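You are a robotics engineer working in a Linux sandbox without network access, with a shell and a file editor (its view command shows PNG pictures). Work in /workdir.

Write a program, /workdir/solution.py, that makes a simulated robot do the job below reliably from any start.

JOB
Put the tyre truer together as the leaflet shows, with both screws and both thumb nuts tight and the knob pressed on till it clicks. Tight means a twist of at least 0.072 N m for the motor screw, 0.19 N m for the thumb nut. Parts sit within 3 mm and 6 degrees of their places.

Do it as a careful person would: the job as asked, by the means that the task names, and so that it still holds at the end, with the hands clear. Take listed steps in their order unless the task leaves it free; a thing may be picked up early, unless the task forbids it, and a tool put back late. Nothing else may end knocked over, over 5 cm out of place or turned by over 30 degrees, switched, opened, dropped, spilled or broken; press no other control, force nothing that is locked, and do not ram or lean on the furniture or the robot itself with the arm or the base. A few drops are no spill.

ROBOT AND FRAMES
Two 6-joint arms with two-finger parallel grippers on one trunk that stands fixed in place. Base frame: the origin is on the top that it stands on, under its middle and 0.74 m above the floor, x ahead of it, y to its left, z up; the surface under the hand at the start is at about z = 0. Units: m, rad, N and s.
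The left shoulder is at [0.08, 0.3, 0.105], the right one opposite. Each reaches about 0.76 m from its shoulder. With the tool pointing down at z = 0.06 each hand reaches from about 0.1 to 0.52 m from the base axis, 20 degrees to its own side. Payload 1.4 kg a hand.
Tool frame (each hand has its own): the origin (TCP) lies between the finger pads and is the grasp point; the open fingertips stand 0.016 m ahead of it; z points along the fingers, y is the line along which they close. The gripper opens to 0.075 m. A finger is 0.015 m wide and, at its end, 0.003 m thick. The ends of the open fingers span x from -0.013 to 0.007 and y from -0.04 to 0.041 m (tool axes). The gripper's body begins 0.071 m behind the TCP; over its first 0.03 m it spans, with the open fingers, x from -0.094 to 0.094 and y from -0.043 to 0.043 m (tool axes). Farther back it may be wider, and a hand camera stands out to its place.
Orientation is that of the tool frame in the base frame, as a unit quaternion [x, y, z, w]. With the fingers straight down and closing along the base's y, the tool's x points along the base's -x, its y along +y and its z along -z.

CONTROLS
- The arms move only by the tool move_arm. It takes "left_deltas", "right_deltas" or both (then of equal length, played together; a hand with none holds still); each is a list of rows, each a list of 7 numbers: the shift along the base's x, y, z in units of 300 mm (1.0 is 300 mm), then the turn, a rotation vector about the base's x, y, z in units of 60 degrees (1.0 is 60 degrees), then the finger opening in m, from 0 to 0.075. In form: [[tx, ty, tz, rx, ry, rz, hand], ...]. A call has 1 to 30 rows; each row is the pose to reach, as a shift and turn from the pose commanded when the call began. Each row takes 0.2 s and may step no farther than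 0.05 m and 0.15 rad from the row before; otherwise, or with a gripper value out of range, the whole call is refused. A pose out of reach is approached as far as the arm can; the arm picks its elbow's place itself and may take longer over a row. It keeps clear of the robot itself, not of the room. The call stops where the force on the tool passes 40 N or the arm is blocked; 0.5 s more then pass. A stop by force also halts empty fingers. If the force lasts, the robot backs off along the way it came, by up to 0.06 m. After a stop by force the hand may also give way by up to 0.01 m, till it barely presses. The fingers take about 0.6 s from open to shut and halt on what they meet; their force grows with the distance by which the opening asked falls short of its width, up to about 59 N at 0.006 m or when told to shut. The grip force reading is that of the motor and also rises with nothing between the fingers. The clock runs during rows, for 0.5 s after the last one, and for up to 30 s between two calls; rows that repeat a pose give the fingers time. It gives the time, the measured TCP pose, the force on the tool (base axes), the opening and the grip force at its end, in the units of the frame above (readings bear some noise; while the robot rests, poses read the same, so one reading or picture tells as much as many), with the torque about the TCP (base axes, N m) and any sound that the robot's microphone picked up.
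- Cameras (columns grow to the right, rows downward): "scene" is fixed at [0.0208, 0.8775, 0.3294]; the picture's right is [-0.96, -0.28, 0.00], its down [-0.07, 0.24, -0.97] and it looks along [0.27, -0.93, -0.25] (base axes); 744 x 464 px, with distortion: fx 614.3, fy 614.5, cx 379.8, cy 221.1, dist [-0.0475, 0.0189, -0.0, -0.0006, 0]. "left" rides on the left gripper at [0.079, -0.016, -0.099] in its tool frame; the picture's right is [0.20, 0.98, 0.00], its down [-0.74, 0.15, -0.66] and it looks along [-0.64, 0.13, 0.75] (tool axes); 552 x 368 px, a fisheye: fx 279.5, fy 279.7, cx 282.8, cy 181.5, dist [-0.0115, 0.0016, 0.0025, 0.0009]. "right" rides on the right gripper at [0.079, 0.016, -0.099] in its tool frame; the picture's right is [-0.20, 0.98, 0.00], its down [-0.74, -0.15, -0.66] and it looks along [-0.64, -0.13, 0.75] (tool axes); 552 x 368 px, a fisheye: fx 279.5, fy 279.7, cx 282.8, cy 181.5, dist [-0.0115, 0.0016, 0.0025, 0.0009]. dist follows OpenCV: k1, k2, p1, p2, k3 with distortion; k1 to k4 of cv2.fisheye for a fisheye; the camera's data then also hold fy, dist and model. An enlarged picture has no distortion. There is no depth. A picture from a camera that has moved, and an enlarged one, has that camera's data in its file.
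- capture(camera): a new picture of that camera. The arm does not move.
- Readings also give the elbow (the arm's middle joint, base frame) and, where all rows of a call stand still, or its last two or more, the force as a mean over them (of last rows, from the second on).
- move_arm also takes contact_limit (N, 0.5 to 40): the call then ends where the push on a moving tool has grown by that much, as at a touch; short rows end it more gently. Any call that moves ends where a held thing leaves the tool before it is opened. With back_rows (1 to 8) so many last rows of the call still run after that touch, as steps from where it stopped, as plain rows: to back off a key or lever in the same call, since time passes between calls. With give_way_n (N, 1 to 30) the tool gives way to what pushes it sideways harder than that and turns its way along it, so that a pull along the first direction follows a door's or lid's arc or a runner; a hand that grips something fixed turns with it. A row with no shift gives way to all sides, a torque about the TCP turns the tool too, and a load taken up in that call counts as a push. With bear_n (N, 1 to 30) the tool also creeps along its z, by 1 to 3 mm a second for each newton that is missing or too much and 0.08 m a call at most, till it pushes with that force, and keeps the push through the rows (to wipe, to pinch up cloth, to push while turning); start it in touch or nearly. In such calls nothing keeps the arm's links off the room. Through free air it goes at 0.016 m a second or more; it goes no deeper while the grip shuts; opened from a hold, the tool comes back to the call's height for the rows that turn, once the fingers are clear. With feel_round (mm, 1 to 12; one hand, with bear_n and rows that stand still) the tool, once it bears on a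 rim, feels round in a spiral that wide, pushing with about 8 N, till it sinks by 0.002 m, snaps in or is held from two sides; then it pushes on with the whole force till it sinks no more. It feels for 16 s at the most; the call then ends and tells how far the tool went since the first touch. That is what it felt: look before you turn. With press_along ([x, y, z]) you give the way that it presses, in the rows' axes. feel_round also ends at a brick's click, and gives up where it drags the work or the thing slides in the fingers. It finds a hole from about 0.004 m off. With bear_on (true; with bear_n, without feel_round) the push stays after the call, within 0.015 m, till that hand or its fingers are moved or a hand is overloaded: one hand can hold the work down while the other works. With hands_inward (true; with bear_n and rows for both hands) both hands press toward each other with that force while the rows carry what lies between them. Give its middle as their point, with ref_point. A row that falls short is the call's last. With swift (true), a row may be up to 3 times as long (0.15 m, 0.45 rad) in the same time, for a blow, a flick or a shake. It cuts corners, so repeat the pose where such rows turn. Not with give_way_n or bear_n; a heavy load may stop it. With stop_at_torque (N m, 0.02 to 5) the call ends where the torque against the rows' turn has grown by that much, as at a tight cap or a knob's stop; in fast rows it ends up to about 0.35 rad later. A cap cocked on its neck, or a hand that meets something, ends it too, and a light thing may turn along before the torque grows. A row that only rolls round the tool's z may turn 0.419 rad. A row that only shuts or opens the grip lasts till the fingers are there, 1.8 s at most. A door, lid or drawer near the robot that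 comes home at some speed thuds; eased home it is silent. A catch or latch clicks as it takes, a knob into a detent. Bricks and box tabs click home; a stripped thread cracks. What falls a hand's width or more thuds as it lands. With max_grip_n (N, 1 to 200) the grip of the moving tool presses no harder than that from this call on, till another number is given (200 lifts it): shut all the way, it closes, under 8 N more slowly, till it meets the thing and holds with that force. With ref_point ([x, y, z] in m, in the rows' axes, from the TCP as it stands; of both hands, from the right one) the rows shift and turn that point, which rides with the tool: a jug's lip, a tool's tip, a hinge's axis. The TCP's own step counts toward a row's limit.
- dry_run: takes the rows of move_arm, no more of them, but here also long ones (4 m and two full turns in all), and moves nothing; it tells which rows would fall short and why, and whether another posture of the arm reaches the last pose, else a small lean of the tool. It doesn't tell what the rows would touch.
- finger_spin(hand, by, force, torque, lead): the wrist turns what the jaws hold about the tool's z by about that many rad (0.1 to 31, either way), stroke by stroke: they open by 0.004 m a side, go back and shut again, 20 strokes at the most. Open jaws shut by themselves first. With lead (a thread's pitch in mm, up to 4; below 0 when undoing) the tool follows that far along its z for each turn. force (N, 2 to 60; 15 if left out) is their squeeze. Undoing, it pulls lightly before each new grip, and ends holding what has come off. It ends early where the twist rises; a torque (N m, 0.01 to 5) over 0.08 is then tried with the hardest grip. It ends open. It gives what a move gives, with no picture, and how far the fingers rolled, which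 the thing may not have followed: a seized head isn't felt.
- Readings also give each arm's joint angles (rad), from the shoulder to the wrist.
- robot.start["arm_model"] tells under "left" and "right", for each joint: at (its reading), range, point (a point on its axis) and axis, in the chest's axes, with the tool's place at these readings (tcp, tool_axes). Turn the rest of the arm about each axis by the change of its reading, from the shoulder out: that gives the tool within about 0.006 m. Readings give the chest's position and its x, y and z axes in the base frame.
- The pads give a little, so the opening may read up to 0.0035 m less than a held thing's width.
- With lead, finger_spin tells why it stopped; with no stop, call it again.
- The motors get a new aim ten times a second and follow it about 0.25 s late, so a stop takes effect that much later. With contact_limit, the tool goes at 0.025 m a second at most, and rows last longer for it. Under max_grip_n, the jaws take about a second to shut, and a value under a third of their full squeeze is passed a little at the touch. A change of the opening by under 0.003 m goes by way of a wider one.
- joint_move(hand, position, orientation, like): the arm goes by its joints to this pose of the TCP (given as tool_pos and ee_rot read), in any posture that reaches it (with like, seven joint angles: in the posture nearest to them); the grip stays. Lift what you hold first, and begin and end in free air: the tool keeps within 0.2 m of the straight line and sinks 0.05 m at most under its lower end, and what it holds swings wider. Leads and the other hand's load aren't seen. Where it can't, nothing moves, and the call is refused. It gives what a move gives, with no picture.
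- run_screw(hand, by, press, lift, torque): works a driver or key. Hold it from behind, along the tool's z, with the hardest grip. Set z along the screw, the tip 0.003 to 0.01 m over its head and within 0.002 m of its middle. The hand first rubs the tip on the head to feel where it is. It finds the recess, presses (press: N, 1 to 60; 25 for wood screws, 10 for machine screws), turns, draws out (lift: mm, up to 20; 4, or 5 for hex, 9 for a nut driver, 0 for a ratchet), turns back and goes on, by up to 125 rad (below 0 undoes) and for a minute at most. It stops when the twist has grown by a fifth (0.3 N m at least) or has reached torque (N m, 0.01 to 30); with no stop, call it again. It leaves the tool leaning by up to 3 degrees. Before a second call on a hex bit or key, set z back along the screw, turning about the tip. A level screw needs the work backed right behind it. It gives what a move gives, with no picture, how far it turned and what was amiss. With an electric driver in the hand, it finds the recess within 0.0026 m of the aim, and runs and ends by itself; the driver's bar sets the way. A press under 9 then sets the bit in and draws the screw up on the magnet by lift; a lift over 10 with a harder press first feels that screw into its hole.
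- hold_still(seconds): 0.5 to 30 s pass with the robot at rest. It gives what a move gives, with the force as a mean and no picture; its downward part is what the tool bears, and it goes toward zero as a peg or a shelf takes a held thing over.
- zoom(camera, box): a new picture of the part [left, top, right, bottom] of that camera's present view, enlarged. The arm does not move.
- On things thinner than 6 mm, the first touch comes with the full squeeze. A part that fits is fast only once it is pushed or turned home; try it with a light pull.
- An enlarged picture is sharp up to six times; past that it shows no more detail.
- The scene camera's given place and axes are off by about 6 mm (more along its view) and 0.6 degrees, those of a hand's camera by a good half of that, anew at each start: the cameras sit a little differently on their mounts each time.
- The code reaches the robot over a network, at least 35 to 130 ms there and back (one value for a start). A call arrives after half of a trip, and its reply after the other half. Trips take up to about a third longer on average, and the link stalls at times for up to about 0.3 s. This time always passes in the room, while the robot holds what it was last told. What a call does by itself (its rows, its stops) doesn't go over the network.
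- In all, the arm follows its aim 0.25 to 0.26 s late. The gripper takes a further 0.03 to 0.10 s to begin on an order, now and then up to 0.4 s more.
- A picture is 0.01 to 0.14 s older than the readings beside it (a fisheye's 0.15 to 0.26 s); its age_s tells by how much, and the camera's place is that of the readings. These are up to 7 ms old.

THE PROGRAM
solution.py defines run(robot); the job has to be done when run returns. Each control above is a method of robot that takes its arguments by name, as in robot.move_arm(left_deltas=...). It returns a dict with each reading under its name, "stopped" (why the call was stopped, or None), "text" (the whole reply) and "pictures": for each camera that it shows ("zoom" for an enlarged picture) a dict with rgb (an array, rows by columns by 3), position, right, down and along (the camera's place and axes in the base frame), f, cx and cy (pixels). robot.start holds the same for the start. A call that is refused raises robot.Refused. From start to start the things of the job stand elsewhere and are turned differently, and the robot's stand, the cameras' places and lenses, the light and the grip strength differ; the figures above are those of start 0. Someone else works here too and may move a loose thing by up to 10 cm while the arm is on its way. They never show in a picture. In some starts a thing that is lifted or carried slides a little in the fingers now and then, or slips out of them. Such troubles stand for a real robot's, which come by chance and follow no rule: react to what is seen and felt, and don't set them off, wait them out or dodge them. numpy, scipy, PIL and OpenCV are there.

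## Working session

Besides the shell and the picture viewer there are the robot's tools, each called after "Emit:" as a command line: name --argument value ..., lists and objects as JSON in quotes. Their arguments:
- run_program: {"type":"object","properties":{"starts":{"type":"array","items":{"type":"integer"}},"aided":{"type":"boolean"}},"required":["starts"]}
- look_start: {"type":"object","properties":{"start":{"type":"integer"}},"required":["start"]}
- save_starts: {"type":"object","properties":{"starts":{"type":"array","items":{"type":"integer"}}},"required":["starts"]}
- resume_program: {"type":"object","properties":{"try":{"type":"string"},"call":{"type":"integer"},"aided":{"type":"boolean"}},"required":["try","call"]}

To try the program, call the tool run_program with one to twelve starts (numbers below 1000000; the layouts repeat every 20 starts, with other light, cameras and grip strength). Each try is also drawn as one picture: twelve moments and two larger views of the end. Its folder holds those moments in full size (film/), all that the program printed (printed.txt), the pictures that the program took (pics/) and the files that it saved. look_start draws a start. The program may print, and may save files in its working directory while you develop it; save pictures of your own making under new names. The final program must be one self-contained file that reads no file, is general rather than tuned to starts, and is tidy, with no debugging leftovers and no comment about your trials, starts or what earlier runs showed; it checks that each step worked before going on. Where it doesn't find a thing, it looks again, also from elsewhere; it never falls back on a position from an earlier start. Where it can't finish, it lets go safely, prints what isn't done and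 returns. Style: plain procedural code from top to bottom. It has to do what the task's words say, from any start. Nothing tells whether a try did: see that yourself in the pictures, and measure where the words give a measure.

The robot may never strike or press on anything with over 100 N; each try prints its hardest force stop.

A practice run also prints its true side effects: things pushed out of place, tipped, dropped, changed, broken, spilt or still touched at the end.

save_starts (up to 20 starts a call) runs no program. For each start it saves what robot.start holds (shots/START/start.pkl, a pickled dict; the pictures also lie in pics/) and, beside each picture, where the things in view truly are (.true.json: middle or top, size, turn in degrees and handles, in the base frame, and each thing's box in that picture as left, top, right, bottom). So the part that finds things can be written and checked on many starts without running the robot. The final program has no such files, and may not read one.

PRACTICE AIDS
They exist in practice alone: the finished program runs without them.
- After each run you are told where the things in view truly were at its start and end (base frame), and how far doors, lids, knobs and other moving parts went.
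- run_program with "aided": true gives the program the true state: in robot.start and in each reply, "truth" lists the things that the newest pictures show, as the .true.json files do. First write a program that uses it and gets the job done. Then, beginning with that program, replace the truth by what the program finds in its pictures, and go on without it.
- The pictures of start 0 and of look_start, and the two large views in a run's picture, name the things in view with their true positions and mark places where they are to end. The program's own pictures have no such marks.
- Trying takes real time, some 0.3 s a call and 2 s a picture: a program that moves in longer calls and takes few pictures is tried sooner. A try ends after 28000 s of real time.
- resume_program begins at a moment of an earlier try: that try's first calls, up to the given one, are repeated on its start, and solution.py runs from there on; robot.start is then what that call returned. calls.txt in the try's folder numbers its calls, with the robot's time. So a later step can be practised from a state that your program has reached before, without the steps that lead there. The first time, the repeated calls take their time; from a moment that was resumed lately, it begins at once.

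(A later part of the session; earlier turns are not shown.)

```bash
cd /workdir && cat mod/a_geom.py mod/b_see.py
```

```text
import cv2
import numpy as np
from scipy.spatial import ConvexHull
from scipy.spatial.transform import Rotation

# ---------------------------------------------------------------- poses and arm kinematics

SIDE = {'left': 1.0, 'right': -1.0}
JOINT_LOW = np.array([-2.5, -1.53, -1.15, -3.107, -1.53, -2.059])
JOINT_HIGH = np.array([2.5, 2.05, 1.479, -0.035, 1.53, 2.059])
FLIP = np.diag([-1.0, 1.0, -1.0])
UP = np.array([0.0, 0.0, 1.0])
MM = 0.001
MAT_Z = 0.006


def rx(a):
    c, s = np.cos(a), np.sin(a)
    return np.array([[1, 0, 0], [0, c, -s], [0, s, c]])


def ry(a):
    c, s = np.cos(a), np.sin(a)
    return np.array([[c, 0, s], [0, 1, 0], [-s, 0, c]])


def rz(a):
    c, s = np.cos(a), np.sin(a)
    return np.array([[c, -s, 0], [s, c, 0], [0, 0, 1]])


def turn(v):
    return cv2.Rodrigues(np.array(v, float))[0]


def rotvec(R):
    return Rotation.from_matrix(R).as_rotvec()


def pose(R=np.eye(3), p=(0, 0, 0)):
    T = np.eye(4)
    T[:3, :3], T[:3, 3] = R, p
    return T


def inv(T):
    return pose(T[:3, :3].T, -T[:3, :3].T @ T[:3, 3])


def apply(T, P):
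    return np.asarray(P) @ T[:3, :3].T + T[:3, 3]


def shifted(T, v):
    return pose(T[:3, :3], T[:3, 3] + v)


def nudge(T, d):
    """T shifted by d[:3] and turned by d[3:] about its own origin, in the outer axes."""
    return pose(turn(d[3:]) @ T[:3, :3], T[:3, 3] + d[:3])


def offset(A, B):
    """The nudge that takes B to A."""
    return np.r_[A[:3, 3] - B[:3, 3], rotvec(A[:3, :3] @ B[:3, :3].T)]


def swung(T, centre, v):
    """T turned by the rotation vector v about a point."""
    R = turn(v)
    return pose(R, centre - R @ centre) @ T


def heading(T):
    return np.arctan2(T[1, 0], T[0, 0])


def tilt(T):
    return np.arccos(np.clip(T[2, 2], -1, 1))


def norm(v):
    return np.linalg.norm(v, axis=-1)


def shoulder(hand):
    return np.array([0.06, 0.3 * SIDE[hand], 0.105])


def chain(hand, a):
    """Tool pose, joint points and joint axes at the joint angles a."""
    R0, p0 = rz(a[0]), shoulder(hand)
    R1, p1 = R0 @ ry(a[1]), p0 + R0[:, 0] * 0.02
    R2, p2 = R1 @ ry(a[2]), p1 + R1[:, 2] * 0.264
    R3, p3 = R2 @ ry(a[3]), p2 + R2 @ [0.245, 0, 0.06]
    R5, p4 = R3 @ rx(a[4]) @ rz(a[5]), p3 - R3[:, 2] * 0.074
    T = pose(R5 @ FLIP, p4 + R5 @ [-0.044, 0, -0.1665])
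    return T, np.array([p0, p1, p2, p3, p4, p4]), np.array([R0[:, 2], R0[:, 1], R0[:, 1], R0[:, 1], R3[:, 0], R5[:, 2]])


def fk(hand, a):
    return chain(hand, a)[0]


def ik(hand, T):
    """Joint angles for a tool pose, or None beyond the arm's length."""
    R5 = T[:3, :3] @ FLIP
    w = T[:3, 3] - R5 @ [-0.044, 0, -0.1665] - shoulder(hand)
    a0 = np.arctan2(w[1], w[0])
    M = rz(-a0) @ R5
    pitch = np.arctan2(M[0, 2], M[2, 2])
    r, z = np.hypot(w[0], w[1]) - 0.02 + 0.074 * np.sin(pitch), w[2] + 0.074 * np.cos(pitch)
    upper, fore = 0.264, np.hypot(0.245, 0.06)
    c = (r * r + z * z - upper ** 2 - fore ** 2) / (2 * upper * fore)
    if abs(c) > 1:
        return None
    a1 = np.arctan2(r, z) - np.arctan2(fore * np.sqrt(1 - c * c), upper + fore * c)
    a2 = np.arccos(c) - np.arctan2(0.245, 0.06)
    return np.array([a0, a1, a2, pitch - a1 - a2, -np.arcsin(np.clip(M[1, 2], -1, 1)), np.arctan2(M[1, 0], M[1, 1])])


def hand_pose(p, yaw=0.0, lean=0.0, toward=0.0):
    """Fingers down at p, then tipped by lean so that they point along the bearing toward."""
    return pose(rz(toward) @ ry(-lean) @ rz(yaw - toward) @ FLIP, p)


def bearing(hand, p):
    d = p[:2] - shoulder(hand)[:2]
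    return np.arctan2(d[1], d[0])


# ---------------------------------------------------------------- pictures and the mat's grid

GRID = 0.05


def project(pic, P):
    """Pixels of points given in the camera's axes."""
    return P[..., :2] / np.maximum(P[..., 2:], MM) * pic['f'] + [pic['cx'], pic['cy']]


def sample(img, uv):
    m = uv.reshape(uv.shape[0], -1, 2).astype(np.float32)
    return cv2.remap(img, m[..., 0], m[..., 1], cv2.INTER_LINEAR).reshape(uv.shape[:-1] + img.shape[2:])


def inside(pic, uv, margin=3):
    return ((uv > margin) & (uv < np.array(pic['rgb'].shape[1::-1]) - 1 - margin)).all(-1)


def mat_mask(pic):
    f = cv2.GaussianBlur(pic['rgb'].astype(np.float32), (0, 0), 1.0) + 8
    green = np.minimum(np.log(f[..., 1] / f[..., 0]) - 0.12, np.log(f[..., 1] / f[..., 2]))
    return ((green > 0.03) & (f[..., 1] > 38)).astype(np.uint8)


def top_view(pic, img, T, corner, size, res, z=MAT_Z):
    """The picture as seen from above on the plane at z; rows run along x, columns along y."""
    K = np.array([[pic['f'], 0, pic['cx']], [0, pic['f'], pic['cy']], [0, 0, 1]])
    H = K @ (inv(T) @ np.array([[0, res, corner[0]], [res, 0, corner[1]], [0, 0, z], [0, 0, 1]]))[:3]
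    out = cv2.warpPerspective(img, H, (size[1], size[0]), flags=cv2.INTER_LINEAR | cv2.WARP_INVERSE_MAP)
    out[H[2, 0] * np.arange(size[1]) + H[2, 1] * np.arange(size[0])[:, None] + H[2, 2] < 0.01] = 0
    return out


def grid_points(pic, T):
    """Points on the mat's heavy lines: rays in camera axes, the axis across each line, strength."""
    n, corner = 520, T[:2, 3] - 0.26
    light = top_view(pic, np.log(pic['rgb'][..., :2].astype(np.float32).mean(2) + 10), T, corner, (n, n), MM)
    clear = cv2.erode(top_view(pic, mat_mask(pic), T, corner, (n, n), MM), np.ones((9, 9), np.uint8), borderValue=0) > 0
    rays, axes, power = [], [], []
    for axis, (img, ok) in enumerate([(light, clear), (light.T.copy(), clear.T)]):
        s = cv2.GaussianBlur(img, (9, 7), sigmaX=3, sigmaY=0.7)
        ridge = np.minimum(s - np.roll(s, 3, 0), s - np.roll(s, -3, 0))
        before, after = np.roll(s, 1, 0), np.roll(s, -1, 0)
        peak = ok & (s > before) & (s >= after) & (ridge > 0.012) & (np.arange(n) % 3 == 0)
        i, j = np.nonzero(peak & (ridge >= cv2.dilate(ridge * ok, np.ones((27, 1), np.uint8))))
        fine = i + 0.5 * (before - after)[i, j] / (before + after - 2 * s)[i, j]
        xy = np.c_[fine, j] if axis == 0 else np.c_[j, fine]
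        rays.append(apply(inv(T), np.c_[xy * MM + corner, np.full(len(i), MAT_Z)]))
        axes.append(np.full(len(i), axis))
        power.append(np.minimum(ridge[i, j], 0.08))
    return np.vstack(rays), np.concatenate(axes), np.concatenate(power)


def fit_grid(pic, T, origin):
    """Camera pose near T that puts the heavy lines on the grid through origin, and its information matrix."""
    prior, total = np.diag(np.repeat([0.012 ** -2, 0.06 ** -2], 3)), np.zeros(6)
    coarse = [(8, 0.12), (8, 0.14), (6, 0.17), (5, 0.2), (4, 0.3), (3, 0.3), (2, 0.3), (1, 0.3)]
    fine = [(2, 0.3), (1, 0.3), (0.7, 0.3), (0.5, 0.3), (0.5, 0.3)]
    for stages in (coarse, fine):
        rays, axis, power = grid_points(pic, T)
        if len(rays) < 60:
            return None
        k = np.arange(len(axis))
        for tolerance, radius in stages:
            v = rays @ T[:3, :3].T
            v *= ((MAT_Z - T[2, 3]) / v[:, 2])[:, None]
            flat = norm(v[:, :2])
            w = power / 0.05 * np.exp(-(flat / max(radius, np.percentile(flat, 30))) ** 4)
            across = (v + T[:3, 3])[k, axis] - origin[axis]
            if not total.any():
                wave = w * np.exp(2j * np.pi * across / GRID)
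                phase = np.array([np.angle(wave[axis == a].sum()) for a in (0, 1)]) / (2 * np.pi) * GRID
                T, across = shifted(T, np.r_[-phase, 0]), across - phase[axis]
            error = (across + GRID / 2) % GRID - GRID / 2
            n = np.eye(3)[axis]
            n[:, 2] = -v[k, axis] / v[:, 2]
            J = np.c_[n, np.cross(v, n)]
            sigma = 0.006 * norm(v) * norm(n) * (1 + tolerance / 2)
            w = w / (1 + (error / (tolerance * MM)) ** 2) ** 2 / sigma ** 2
            H = J.T @ (J * w[:, None])
            step = -np.linalg.solve(H + prior, J.T @ (w * error) + prior @ total)
            T, total = nudge(T, step), total + step
    good = np.abs(error) < MM
    if min((good & (axis == a)).sum() for a in (0, 1)) < 40 or power[good].sum() < 0.6 * power.sum():
        return None
    return T, H


# ---------------------------------------------------------------- solids and their outlines (sizes in mm)

def box(x0, x1, y0, y1, z0, z1, look=''):
    return dict(kind='box', lo=np.array([x0, y0, z0]) * MM, hi=np.array([x1, y1, z1]) * MM, look=look)


def rod(axis, at, a0, a1, r0, r1=None, look=''):
    """A cylinder or cone along one of the axes."""
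    return dict(kind='rod', axis=axis, c=np.insert(np.array(at, float), axis, 0) * MM, a=(a0 * MM, a1 * MM),
                r=(r0 * MM, (r0 if r1 is None else r1) * MM), look=look)


def hole(at, z, r):
    return dict(kind='hole', c=np.array([*at, z]) * MM, r=r * MM, look='')


def line(a, b):
    return dict(kind='line', a=np.array(a) * MM, b=np.array(b) * MM, look='')


def hull(corners):
    """A convex solid that only hides what lies behind it."""
    return dict(kind='hull', planes=np.unique(ConvexHull(np.array(corners) * MM).equations.round(6), axis=0), look='')


def spaced(length, gap, least=1):
    n = max(least, int(length / gap + 0.4137))
    return (np.arange(n)[:, None] + 0.5) / n


def outline(solid, eye, gap):
    """Points and tangents of those edges of a solid that face the eye."""
    E, points, tangents = np.eye(3), [np.zeros((0, 3))], [np.zeros((0, 3))]

    def segment(a, b):
        u = spaced(norm(b - a), gap)
        points.append(a + u * (b - a))
        tangents.append(np.tile((b - a) / norm(b - a), (len(u), 1)))

    def circle(centre, axis, r, facing):
        t = 2 * np.pi * spaced(2 * np.pi * r, gap, 16)
        n = np.cos(t) * E[(axis + 1) % 3] + np.sin(t) * E[(axis + 2) % 3]
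        n = n[facing(centre + r * n, n)]
        points.append(centre + r * n)
        tangents.append(np.cross(E[axis], n))

    if solid['kind'] == 'line':
        segment(solid['a'], solid['b'])
    elif solid['kind'] == 'hole' and eye[2] > solid['c'][2]:
        circle(solid['c'], 2, solid['r'], lambda p, n: np.ones(len(p), bool))
    elif solid['kind'] == 'box':
        ends, front = np.array([solid['lo'], solid['hi']]), np.array([eye < solid['lo'], eye > solid['hi']])
        for k in range(3):
            i, j = (k + 1) % 3, (k + 2) % 3
            for si, sj in ((0, 0), (0, 1), (1, 0), (1, 1)):
                if front[si, i] or front[sj, j]:
                    corner = ends[si, i] * E[i] + ends[sj, j] * E[j]
                    segment(corner + ends[0, k] * E[k], corner + ends[1, k] * E[k])
    elif solid['kind'] == 'rod':
        k, (a0, a1), (r0, r1) = solid['axis'], solid['a'], solid['r']
        slope, foot, head = (r0 - r1) / (a1 - a0), solid['c'] + a0 * E[k], solid['c'] + a1 * E[k]
        for centre, r, cap in ((foot, r0, eye[k] < a0), (head, r1, eye[k] > a1)):
            circle(centre, k, r, lambda p, n: cap | (((eye - p) * (n + slope * E[k])).sum(1) > 0))
        v, i, j = eye - foot, (k + 1) % 3, (k + 2) % 3
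        c = (r0 - slope * v[k]) / max(np.hypot(v[i], v[j]), 1e-6)
        for t in np.arctan2(v[j], v[i]) + np.arccos(c) * np.array([-1, 1]) if abs(c) < 0.95 else ():
            n = np.cos(t) * E[i] + np.sin(t) * E[j]
            segment(foot + r0 * n, head + r1 * n)
    return np.vstack(points), np.vstack(tangents)


def entry(solid, eye, D, grow=0.0):
    """Where the rays eye + t D first enter a solid; inf for those that miss it."""
    with np.errstate(divide='ignore', invalid='ignore'):
        if solid['kind'] == 'box':
            a, b = (solid['lo'] - grow - eye) / D, (solid['hi'] + grow - eye) / D
            t0, t1 = np.minimum(a, b).max(1), np.maximum(a, b).min(1)
        elif solid['kind'] == 'rod':
            k = solid['axis']
            o, d = np.delete(eye - solid['c'], k), np.delete(D, k, 1)
            A, B = (d * d).sum(1), d @ o
            root = np.sqrt(B * B - A * (o @ o - (min(solid['r']) + grow) ** 2))
            a, b = (solid['a'][0] - grow - eye[k]) / D[:, k], (solid['a'][1] + grow - eye[k]) / D[:, k]
            t0, t1 = np.maximum((-B - root) / A, np.minimum(a, b)), np.minimum((-B + root) / A, np.maximum(a, b))
        elif solid['kind'] == 'hull':
            rate = D @ solid['planes'][:, :3].T
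            t = (grow - solid['planes'] @ np.r_[eye, 1]) / rate
            t0, t1 = np.where(rate < 0, t, -np.inf).max(1), np.where(rate > 0, t, np.inf).min(1)
        else:
            return np.full(len(D), np.inf)
        return np.where((t0 < t1) & (t0 > 0), t0, np.inf)


def hidden(model, O, eye, P, grow):
    """Which of the points P the model at the pose O hides from the eye."""
    eye, P = apply(inv(O), eye), apply(inv(O), P)
    out = np.zeros(len(P), bool)
    for solid in model:
        out |= entry(solid, eye, P - eye, grow) < 1
    return out


def seen_edges(pic, model, O, others, gap):
    """Points and tangents, in the model's axes, of the edges that the picture shows."""
    eye = pic['T'][:3, 3]
    parts = [outline(s, apply(inv(O), eye), gap) for s in model if s['look'] != 'vague']
    P, tangent = np.vstack([q[0] for q in parts]), np.vstack([q[1] for q in parts])
    ok = inside(pic, project(pic, apply(inv(pic['T']) @ O, P)), 6)
    P, tangent = P[ok], tangent[ok]
    ok = ~hidden(model, O, eye, apply(O, P), -0.2 * MM)
    for other, at in [*others, *pic.get('fingers', ())]:
        ok &= ~hidden(other, at, eye, apply(O, P), 0.4 * MM)
    return P[ok], tangent[ok]


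def image_normals(pic, P, tangent):
    uv = project(pic, P)
    t = project(pic, P + 1e-4 * tangent) - uv
    return uv, np.stack([-t[..., 1], t[..., 0]], -1) / (norm(t)[..., None] + 1e-12)


def tone(pic):
    if 'tone' not in pic:
        pic['tone'] = cv2.GaussianBlur(np.sqrt(pic['rgb'].astype(np.float32) / 255), (0, 0), 0.7)
    return pic['tone']


def find_edges(pic, uv, normal, reach):
    """Offset along its normal, in pixels, and strength of the likeliest edge near each point."""
    s = np.arange(-reach - 1.5, reach + 1.75, 0.5)
    along = np.c_[-normal[:, 1], normal[:, 0]]
    spots = (uv[:, None, None] + s[:, None, None] * normal[:, None, None]
             + np.array([-2.0, 0, 2.0])[:, None] * along[:, None, None])
    profile = sample(tone(pic), spots).mean(2)
    step, s = norm(profile[:, 4:] - profile[:, :-4]), s[2:-2]
    peak = np.zeros_like(step, bool)
    peak[:, 1:-1] = (step[:, 1:-1] > step[:, :-2]) & (step[:, 1:-1] >= step[:, 2:])
    score = np.where(peak, np.sqrt(step) * np.exp(-0.5 * (s / (0.7 * reach)) ** 2), 0)
    j, k = np.clip(score.argmax(1), 1, len(s) - 2), np.arange(len(uv))
    a, b, c = step[k, j - 1], step[k, j], step[k, j + 1]
    return s[j] + 0.25 * np.clip((a - c) / np.minimum(a + c - 2 * b, -1e-6), -2, 2), np.where(score.max(1) > 0, b, 0)


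def fit_edges(pics, model, O, spread, reaches=(2, 1.4, 1, 0.7, 0.5, 0.4), others=(), gap=MM, anchor=None):
    """Pose of a model near O from its edges, and the share of them that the pictures bear out.

    spread: how far (m, rad; outer axes) the pose may be from the anchor. reaches: search widths in mm.
    """
    anchor = O if anchor is None else anchor
    prior, share = np.diag(np.maximum(spread, 1e-7) ** -2.0), 0.0
    for stage, reach in enumerate(reaches):
        if stage % 3 == 0:
            edges = [seen_edges(pic, model, O, others, gap) for pic in pics]
        H, g, found = prior.copy(), -prior @ offset(O, anchor), []
        for pic, (P, tangent) in zip(pics, edges):
            if len(P) < 4:
                continue
            M = inv(pic['T']) @ O
            Q = apply(M, P)
            uv, normal = image_normals(pic, Q, tangent @ M[:3, :3].T)
            scale = pic['f'] / np.median(Q[:, 2])
            width = max(reach * MM * scale, 2.0)
            error, strength = find_edges(pic, uv, normal, width)
            push = np.c_[normal, -(normal * Q[:, :2]).sum(1) / Q[:, 2]] * (pic['f'] / Q[:, 2:]) @ pic['T'][:3, :3].T
            J = np.c_[push, np.cross(P @ O[:3, :3].T, push)]
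            w = np.clip((strength - 0.02) / 0.1, 0, 1) / (1 + (error / (0.35 * width)) ** 2) ** 2
            w /= 1 + (0.25 * MM * scale) ** 2
            H, g = H + J.T @ (J * w[:, None]), g + J.T @ (w * error)
            found.append((strength > 0.03) & (np.abs(error) < max(0.25 * MM * scale, 1.0)))
        if not found:
            return O, 0.0
        O, share = nudge(O, np.linalg.solve(H, g)), np.concatenate(found).mean()
    return O, share


def search_edges(pics, model, poses, others=(), gap=MM, blur=0.4):
    """Of many poses close together, the one whose outline lies best on the pictures' edges."""
    stack, score = np.array(poses), np.zeros(len(poses))
    middle = poses[np.argmin(norm(stack[:, :3, 3] - stack[:, :3, 3].mean(0)))]
    for pic in pics:
        P, tangent = seen_edges(pic, model, middle, others, gap)
        if len(P) < 4:
            continue
        M = inv(pic['T']) @ middle
        normal = image_normals(pic, apply(M, P), tangent @ M[:3, :3].T)[1]
        width = max(blur * MM * pic['f'] / np.median(apply(M, P)[:, 2]), 1.0)
        img = cv2.GaussianBlur(tone(pic), (0, 0), 0.6 * width)
        M = inv(pic['T']) @ stack
        uv = project(pic, P @ M[:, :3, :3].transpose(0, 2, 1) + M[:, None, :3, 3])
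        contrast = norm(sample(img, uv + width * normal) - sample(img, uv - width * normal))
        score += (np.sqrt(np.minimum(contrast, 0.3)) * inside(pic, uv, width + 1)).sum(1)
    return poses[int(score.argmax())]
```

```bash
cd /workdir && cat mod/c_arm.py
```

```text
# ---------------------------------------------------------------- the arms and where they truly are

OPEN = 0.075
FISHEYE_SIZE = (552, 368)
TRAVEL_Z = 0.135
# Errors of one arm: joint offsets, joint sag per N m, shift and turn of its foot, shift and turn of its tool.
ARM_SPREAD = np.r_[[0.03] * 6, 0.004, 0.008, 0.02, 0.02, [0.003] * 3, [0.004] * 3, [0.002] * 3, [0.008] * 3]
MAT_SPREAD = np.array([0.025, 0.025, 0.03])
FIX_NOISE = np.diag(np.repeat([0.6 * MM, 0.002], 3) ** 2)
TIP_LINES = [((5.25, -0.05, 15.5), (-5.67, -0.2, 14.85)), ((-5.67, -0.2, 14.85), (-27.1, 0.35, -9)),
             ((6, 2.92, 14), (6, 7.09, -9)), ((5.25, 1.35, 16.5), (5.25, 2.55, 16.4))]
FINGER = [(16.5, -6, 5.5, 2.6), (-9, -27, 8, 7.1), (-50, -80, 9, 24)]

link, arms, mat = {}, {}, {}


class Trouble(Exception):
    """A step that cannot be done as things stand."""


def connect(robot):
    link.update(robot=robot, reply=robot.start)
    mat.update(origin=None, errors=np.zeros(2 * len(ARM_SPREAD) + 3), fixes=[],
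               doubt=np.diag(np.r_[ARM_SPREAD, ARM_SPREAD, MAT_SPREAD] ** 2))
    for hand in SIDE:
        pic = robot.start['pictures'][hand]
        u, _, v = np.linalg.svd(np.array([pic['right'], pic['down'], pic['along']]).T)
        arms[hand] = dict(aim=read_pose(hand), jaws=OPEN, lens=(pic['f'], pic['cx'], pic['cy']), trim=np.zeros(6),
                          mount=inv(read_pose(hand)) @ pose(u @ v, pic['position']), fixed_at=np.zeros(6))


def reading(hand, name):
    return np.array(link['reply'][hand + '_' + name])


def read_pose(hand):
    return pose(Rotation.from_quat(reading(hand, 'ee_rot')).as_matrix(), reading(hand, 'tool_pos'))


def gravity_load(hand, a):
    """Torques that the arm's weight puts on the four joints that sag."""
    T, at, axis = chain(hand, a)
    masses = [(1.5, (at[1] + at[2]) / 2), (1.0, (at[2] + at[3]) / 2), (0.4, at[3]), (1.0, 0.6 * at[4] + 0.4 * T[:3, 3])]
    return np.array([sum(9.8 * m * (axis[j, 1] * (p - at[j])[0] - axis[j, 0] * (p - at[j])[1]) for m, p in masses[j - 1:])
                     for j in (1, 2, 3, 4)])


def arm_errors(hand):
    """One arm's share of the estimated errors: its joints', the pose of its foot and that of its tool."""
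    e, m = mat['errors'][(hand == 'right') * len(ARM_SPREAD):], mat['errors'][-3:]
    foot = pose(rz(m[2]), [m[0], m[1], 0]) @ shifted(swung(np.eye(4), shoulder(hand), e[13:16]), e[10:13])
    return e[:6], e[6:10], foot, nudge(np.eye(4), e[16:22])


def true_pose(hand, a):
    """Where the tool is at the read angles a, and how that pose depends on the errors."""
    (bias, sag, foot, tool), load = arm_errors(hand), gravity_load(hand, a)
    T, at, axis = chain(hand, a + bias + np.r_[0, sag * load, 0])
    T, at, axis = foot @ T @ tool, apply(foot, at), axis @ foot[:3, :3].T
    joints = np.vstack([np.cross(axis, T[:3, 3] - at).T, axis.T])
    whole = np.eye(6)
    whole[:3, 3:] = np.cross(np.eye(3), T[:3, 3] - shoulder(hand)).T
    J, first = np.zeros((6, len(mat['errors']))), (hand == 'right') * len(ARM_SPREAD)
    J[:, first:first + len(ARM_SPREAD)] = np.c_[joints, joints[:, 1:5] * load, whole, np.kron(np.eye(2), T[:3, :3])]
    J[:, -3:] = np.c_[np.eye(6)[:, :2], np.r_[np.cross(UP, T[:3, 3]), UP]]
    return T, J


def angles_for(hand, T):
    """Read joint angles at which the tool truly has the pose T, or None."""
    bias, sag, foot, tool = arm_errors(hand)
    a = ik(hand, inv(foot) @ T @ inv(tool))
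    return None if a is None else a - bias - np.r_[0, sag * gravity_load(hand, a - bias), 0]


def reachable(hand, T, margin=0.04):
    a = angles_for(hand, T)
    return a is not None and (a > JOINT_LOW + margin).all() and (a < JOINT_HIGH - margin).all()


def read_angles(hand):
    a = ik(hand, read_pose(hand))
    if a is None:
        q, s = reading(hand, 'joint angles'), SIDE[hand]
        a = np.array([-s * q[0], q[1], q[3] - np.pi / 2, q[4] - np.pi / 2, s * (q[5] - np.pi / 2), s * q[6]])
    return a


def tool_pose(hand):
    """Best estimate of the tool's true pose; near the last fix, that fix decides."""
    a, arm = read_angles(hand), arms[hand]
    near = np.exp(-(norm(a - arm['fixed_at']) / 0.4) ** 2)
    return nudge(true_pose(hand, a)[0], near * arm['trim'])


CELLS = [GRID * np.array([i, j, 0, 0, 0, 0]) for i in (0, -1, 1) for j in (0, -1, 1)]


def solve_errors(hand):
    """Fit the arms' errors to all fixes, moving those of one hand by a whole cell if they fit better there."""
    prior = np.diag(np.r_[ARM_SPREAD, ARM_SPREAD, MAT_SPREAD] ** -2)
    A, g, cost = prior.copy(), np.tile(-prior @ mat['errors'], (len(CELLS), 1)), np.zeros(len(CELLS))
    for taken in mat['fixes']:
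        expected, J = true_pose(taken['hand'], taken['angles'])
        r = offset(taken['tool'], expected) + np.array(CELLS) * (taken['hand'] == hand)
        A, g, cost = A + J.T @ taken['weight'] @ J, g + r @ taken['weight'] @ J, cost + (r @ taken['weight'] * r).sum(1)
    mat['doubt'] = np.linalg.inv(A)
    best = np.argmin(cost - (g @ mat['doubt'] * g).sum(1))
    mat['errors'] = mat['errors'] + mat['doubt'] @ g[best]
    for taken in mat['fixes']:
        taken['tool'] = nudge(taken['tool'], CELLS[best] * (taken['hand'] == hand))
    return CELLS[best]


def learn(hand, T, H):
    """Take in a measured tool pose, whose place is known only to whole cells of the grid."""
    a, noise = read_angles(hand), np.linalg.inv(H) + FIX_NOISE
    expected, J = true_pose(hand, a)
    r = offset(T, expected) + np.array(CELLS)
    misfit = (r @ np.linalg.inv(J @ mat['doubt'] @ J.T + noise) * r).sum(1)
    if misfit.min() > 300:
        return False
    T = nudge(T, CELLS[misfit.argmin()])
    if all(taken['hand'] != hand or norm(taken['angles'] - a) > 0.2 for taken in mat['fixes']):
        mat['fixes'].append(dict(hand=hand, angles=a, tool=T, weight=np.linalg.inv(noise)))
        T = nudge(T, solve_errors(hand) + solve_errors(hand))
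    residue = offset(T, true_pose(hand, a)[0])
    arms[hand].update(trim=np.linalg.solve(H + np.linalg.inv(4 * FIX_NOISE), H @ residue), fixed_at=a)
    return True


def finger_solids(gap):
    return [hull([(x, s * (y + gap / MM / 2), z) for z, x0, x1, thick in FINGER[i:i + 2] for x in (x0, x1) for y in (0, thick)])
            for s in (-1, 1) for i in (0, 1)]


def place_picture(pic, hand):
    T = tool_pose(hand)
    pic.update(T=T @ arms[hand]['mount'], tool=T, fingers=[(finger_solids(max(reading(hand, 'finger_gap'), 0)), T)])
    return pic


def zoom(hand, centre, half):
    """An enlarged picture; centre and half width are slopes from the camera's axis."""
    f, cx, cy = arms[hand]['lens']
    rim = np.array(centre) + half * np.array([[-1, 0], [1, 0], [0, -1], [0, 1]])
    r = np.maximum(norm(rim), 1e-6)[:, None]
    px = rim / r * np.arctan(r) * f + [cx, cy]
    size = FISHEYE_SIZE
    low, high = np.clip(px.min(0), 0, np.array(size) - 40), np.clip(px.max(0), 40, size)
    reply = link['robot'].zoom(camera=hand, box=[float(v) for v in (*low, *high)])
    return place_picture(dict(reply['pictures']['zoom']), hand)


def look_at(hand, p, radius):
    c = apply(inv(tool_pose(hand) @ arms[hand]['mount']), p)
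    return zoom(hand, c[:2] / c[2], max(radius / c[2], 0.165))


def fix(hand):
    """A wide picture, with the camera's pose measured on the mat's grid where enough of that shows."""
    pic = zoom(hand, (0, -0.05), 0.8)
    found = fit_grid(pic, pic['T'], np.zeros(2) if mat['origin'] is None else mat['origin'])
    pic['fixed'] = False
    if found:
        T, H = found
        if mat['origin'] is None:
            mat['origin'] = pic['T'][:2, 3] - T[:2, 3]
            T = shifted(T, np.r_[mat['origin'], 0])
        tool, lever = T @ inv(arms[hand]['mount']), np.eye(6)
        lever[:3, 3:] = np.cross(np.eye(3), T[:3, 3] - tool[:3, 3]).T
        pic['fixed'] = learn(hand, tool, lever.T @ H @ lever + np.eye(6))
    return place_picture(pic, hand)


def fingertip_offset(hand):
    """How far the open fingertips are, in the hand's own picture, from where its mount puts them."""
    mount = arms[hand]['mount']
    tip = apply(inv(mount), [0, 0, 0.008])
    pic = dict(zoom(hand, tip[:2] / tip[2], 0.42), T=mount, fingers=())
    model = [line(*[(x, s * (y + OPEN / MM / 2), z) for x, y, z in ends]) for s in (-1, 1) for ends in TIP_LINES]
    steps = np.arange(-10.5, 10.6, 0.75) * MM
    tries = [pose(p=mount[:3, :3] @ [x, y, z]) for x in steps for y in steps for z in steps[::2]]
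    O = search_edges([pic], model, tries)
    O, share = fit_edges([pic], model, O, [0.005] * 3 + [0] * 3, (0.8, 0.6, 0.4, 0.3), gap=0.5 * MM)
    return O[:3, 3], share


def record(hand, reply):
    """Keep a reply; after a call that was cut short, the command rests where the hand is."""
    link['reply'] = reply
    cut = bool(reply['stopped']) or any('out of reach' in key for key in reply)
    if cut:
        arms[hand]['aim'] = read_pose(hand)
    return not cut


def play(hand, aims, jaws=None, **options):
    """Run through commanded poses, one a row; False if that was cut short."""
    arm = arms[hand]
    arm['jaws'] = arm['jaws'] if jaws is None else float(np.clip(jaws, 0, OPEN))
    for first in range(0, len(aims), 30):
        part = aims[first:first + 30]
        rows = [[*map(float, offset(T, arm['aim']) / np.repeat([0.3, np.pi / 3], 3)), arm['jaws']] for T in part]
        arm['aim'] = part[-1]
        if not record(hand, link['robot'].move_arm(**{hand + '_deltas': rows}, **options)):
            return False
    return True


def between(A, B, step=0.03, angle=0.11):
    """Poses after A, up to B, along a straight line."""
    d = offset(B, A)
    n = int(max(norm(d[:3]) / step, norm(d[3:]) / angle)) + 1
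    return [nudge(A, d * i / n) for i in range(1, n + 1)]


def aims_for(hand, poses, start=None):
    """Commands that take the tool through true poses, given that the present command holds it at start."""
    ideal = [angles_for(hand, T) for T in [tool_pose(hand) if start is None else start, *poses]]
    if any(a is None for a in ideal):
        raise Trouble('a pose is out of reach')
    lag = offset(arms[hand]['aim'], fk(hand, ideal[0]))
    return [nudge(fk(hand, a), lag) for a in ideal[1:]]


def move(hand, *stops, step=0.03, rest=1, **options):
    """Take the tool in straight lines through true poses."""
    path = [tool_pose(hand)]
    for T in stops:
        path += between(path[-1], T, step)
    aims = aims_for(hand, path[1:])
    return play(hand, aims + aims[-1:] * rest, **options)


def set_jaws(hand, jaws, rows=3, **options):
    play(hand, [arms[hand]['aim']] * rows, jaws, **options)
    return float(reading(hand, 'finger_gap'))


def leaning(hand, p, yaw, least=0.0):
    """The most upright reachable pose at p."""
    for lean in np.arange(least, 1.1, 0.04):
        T = hand_pose(p, yaw, lean, bearing(hand, p))
        if reachable(hand, T, 0.07):
            return T
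    return None
```

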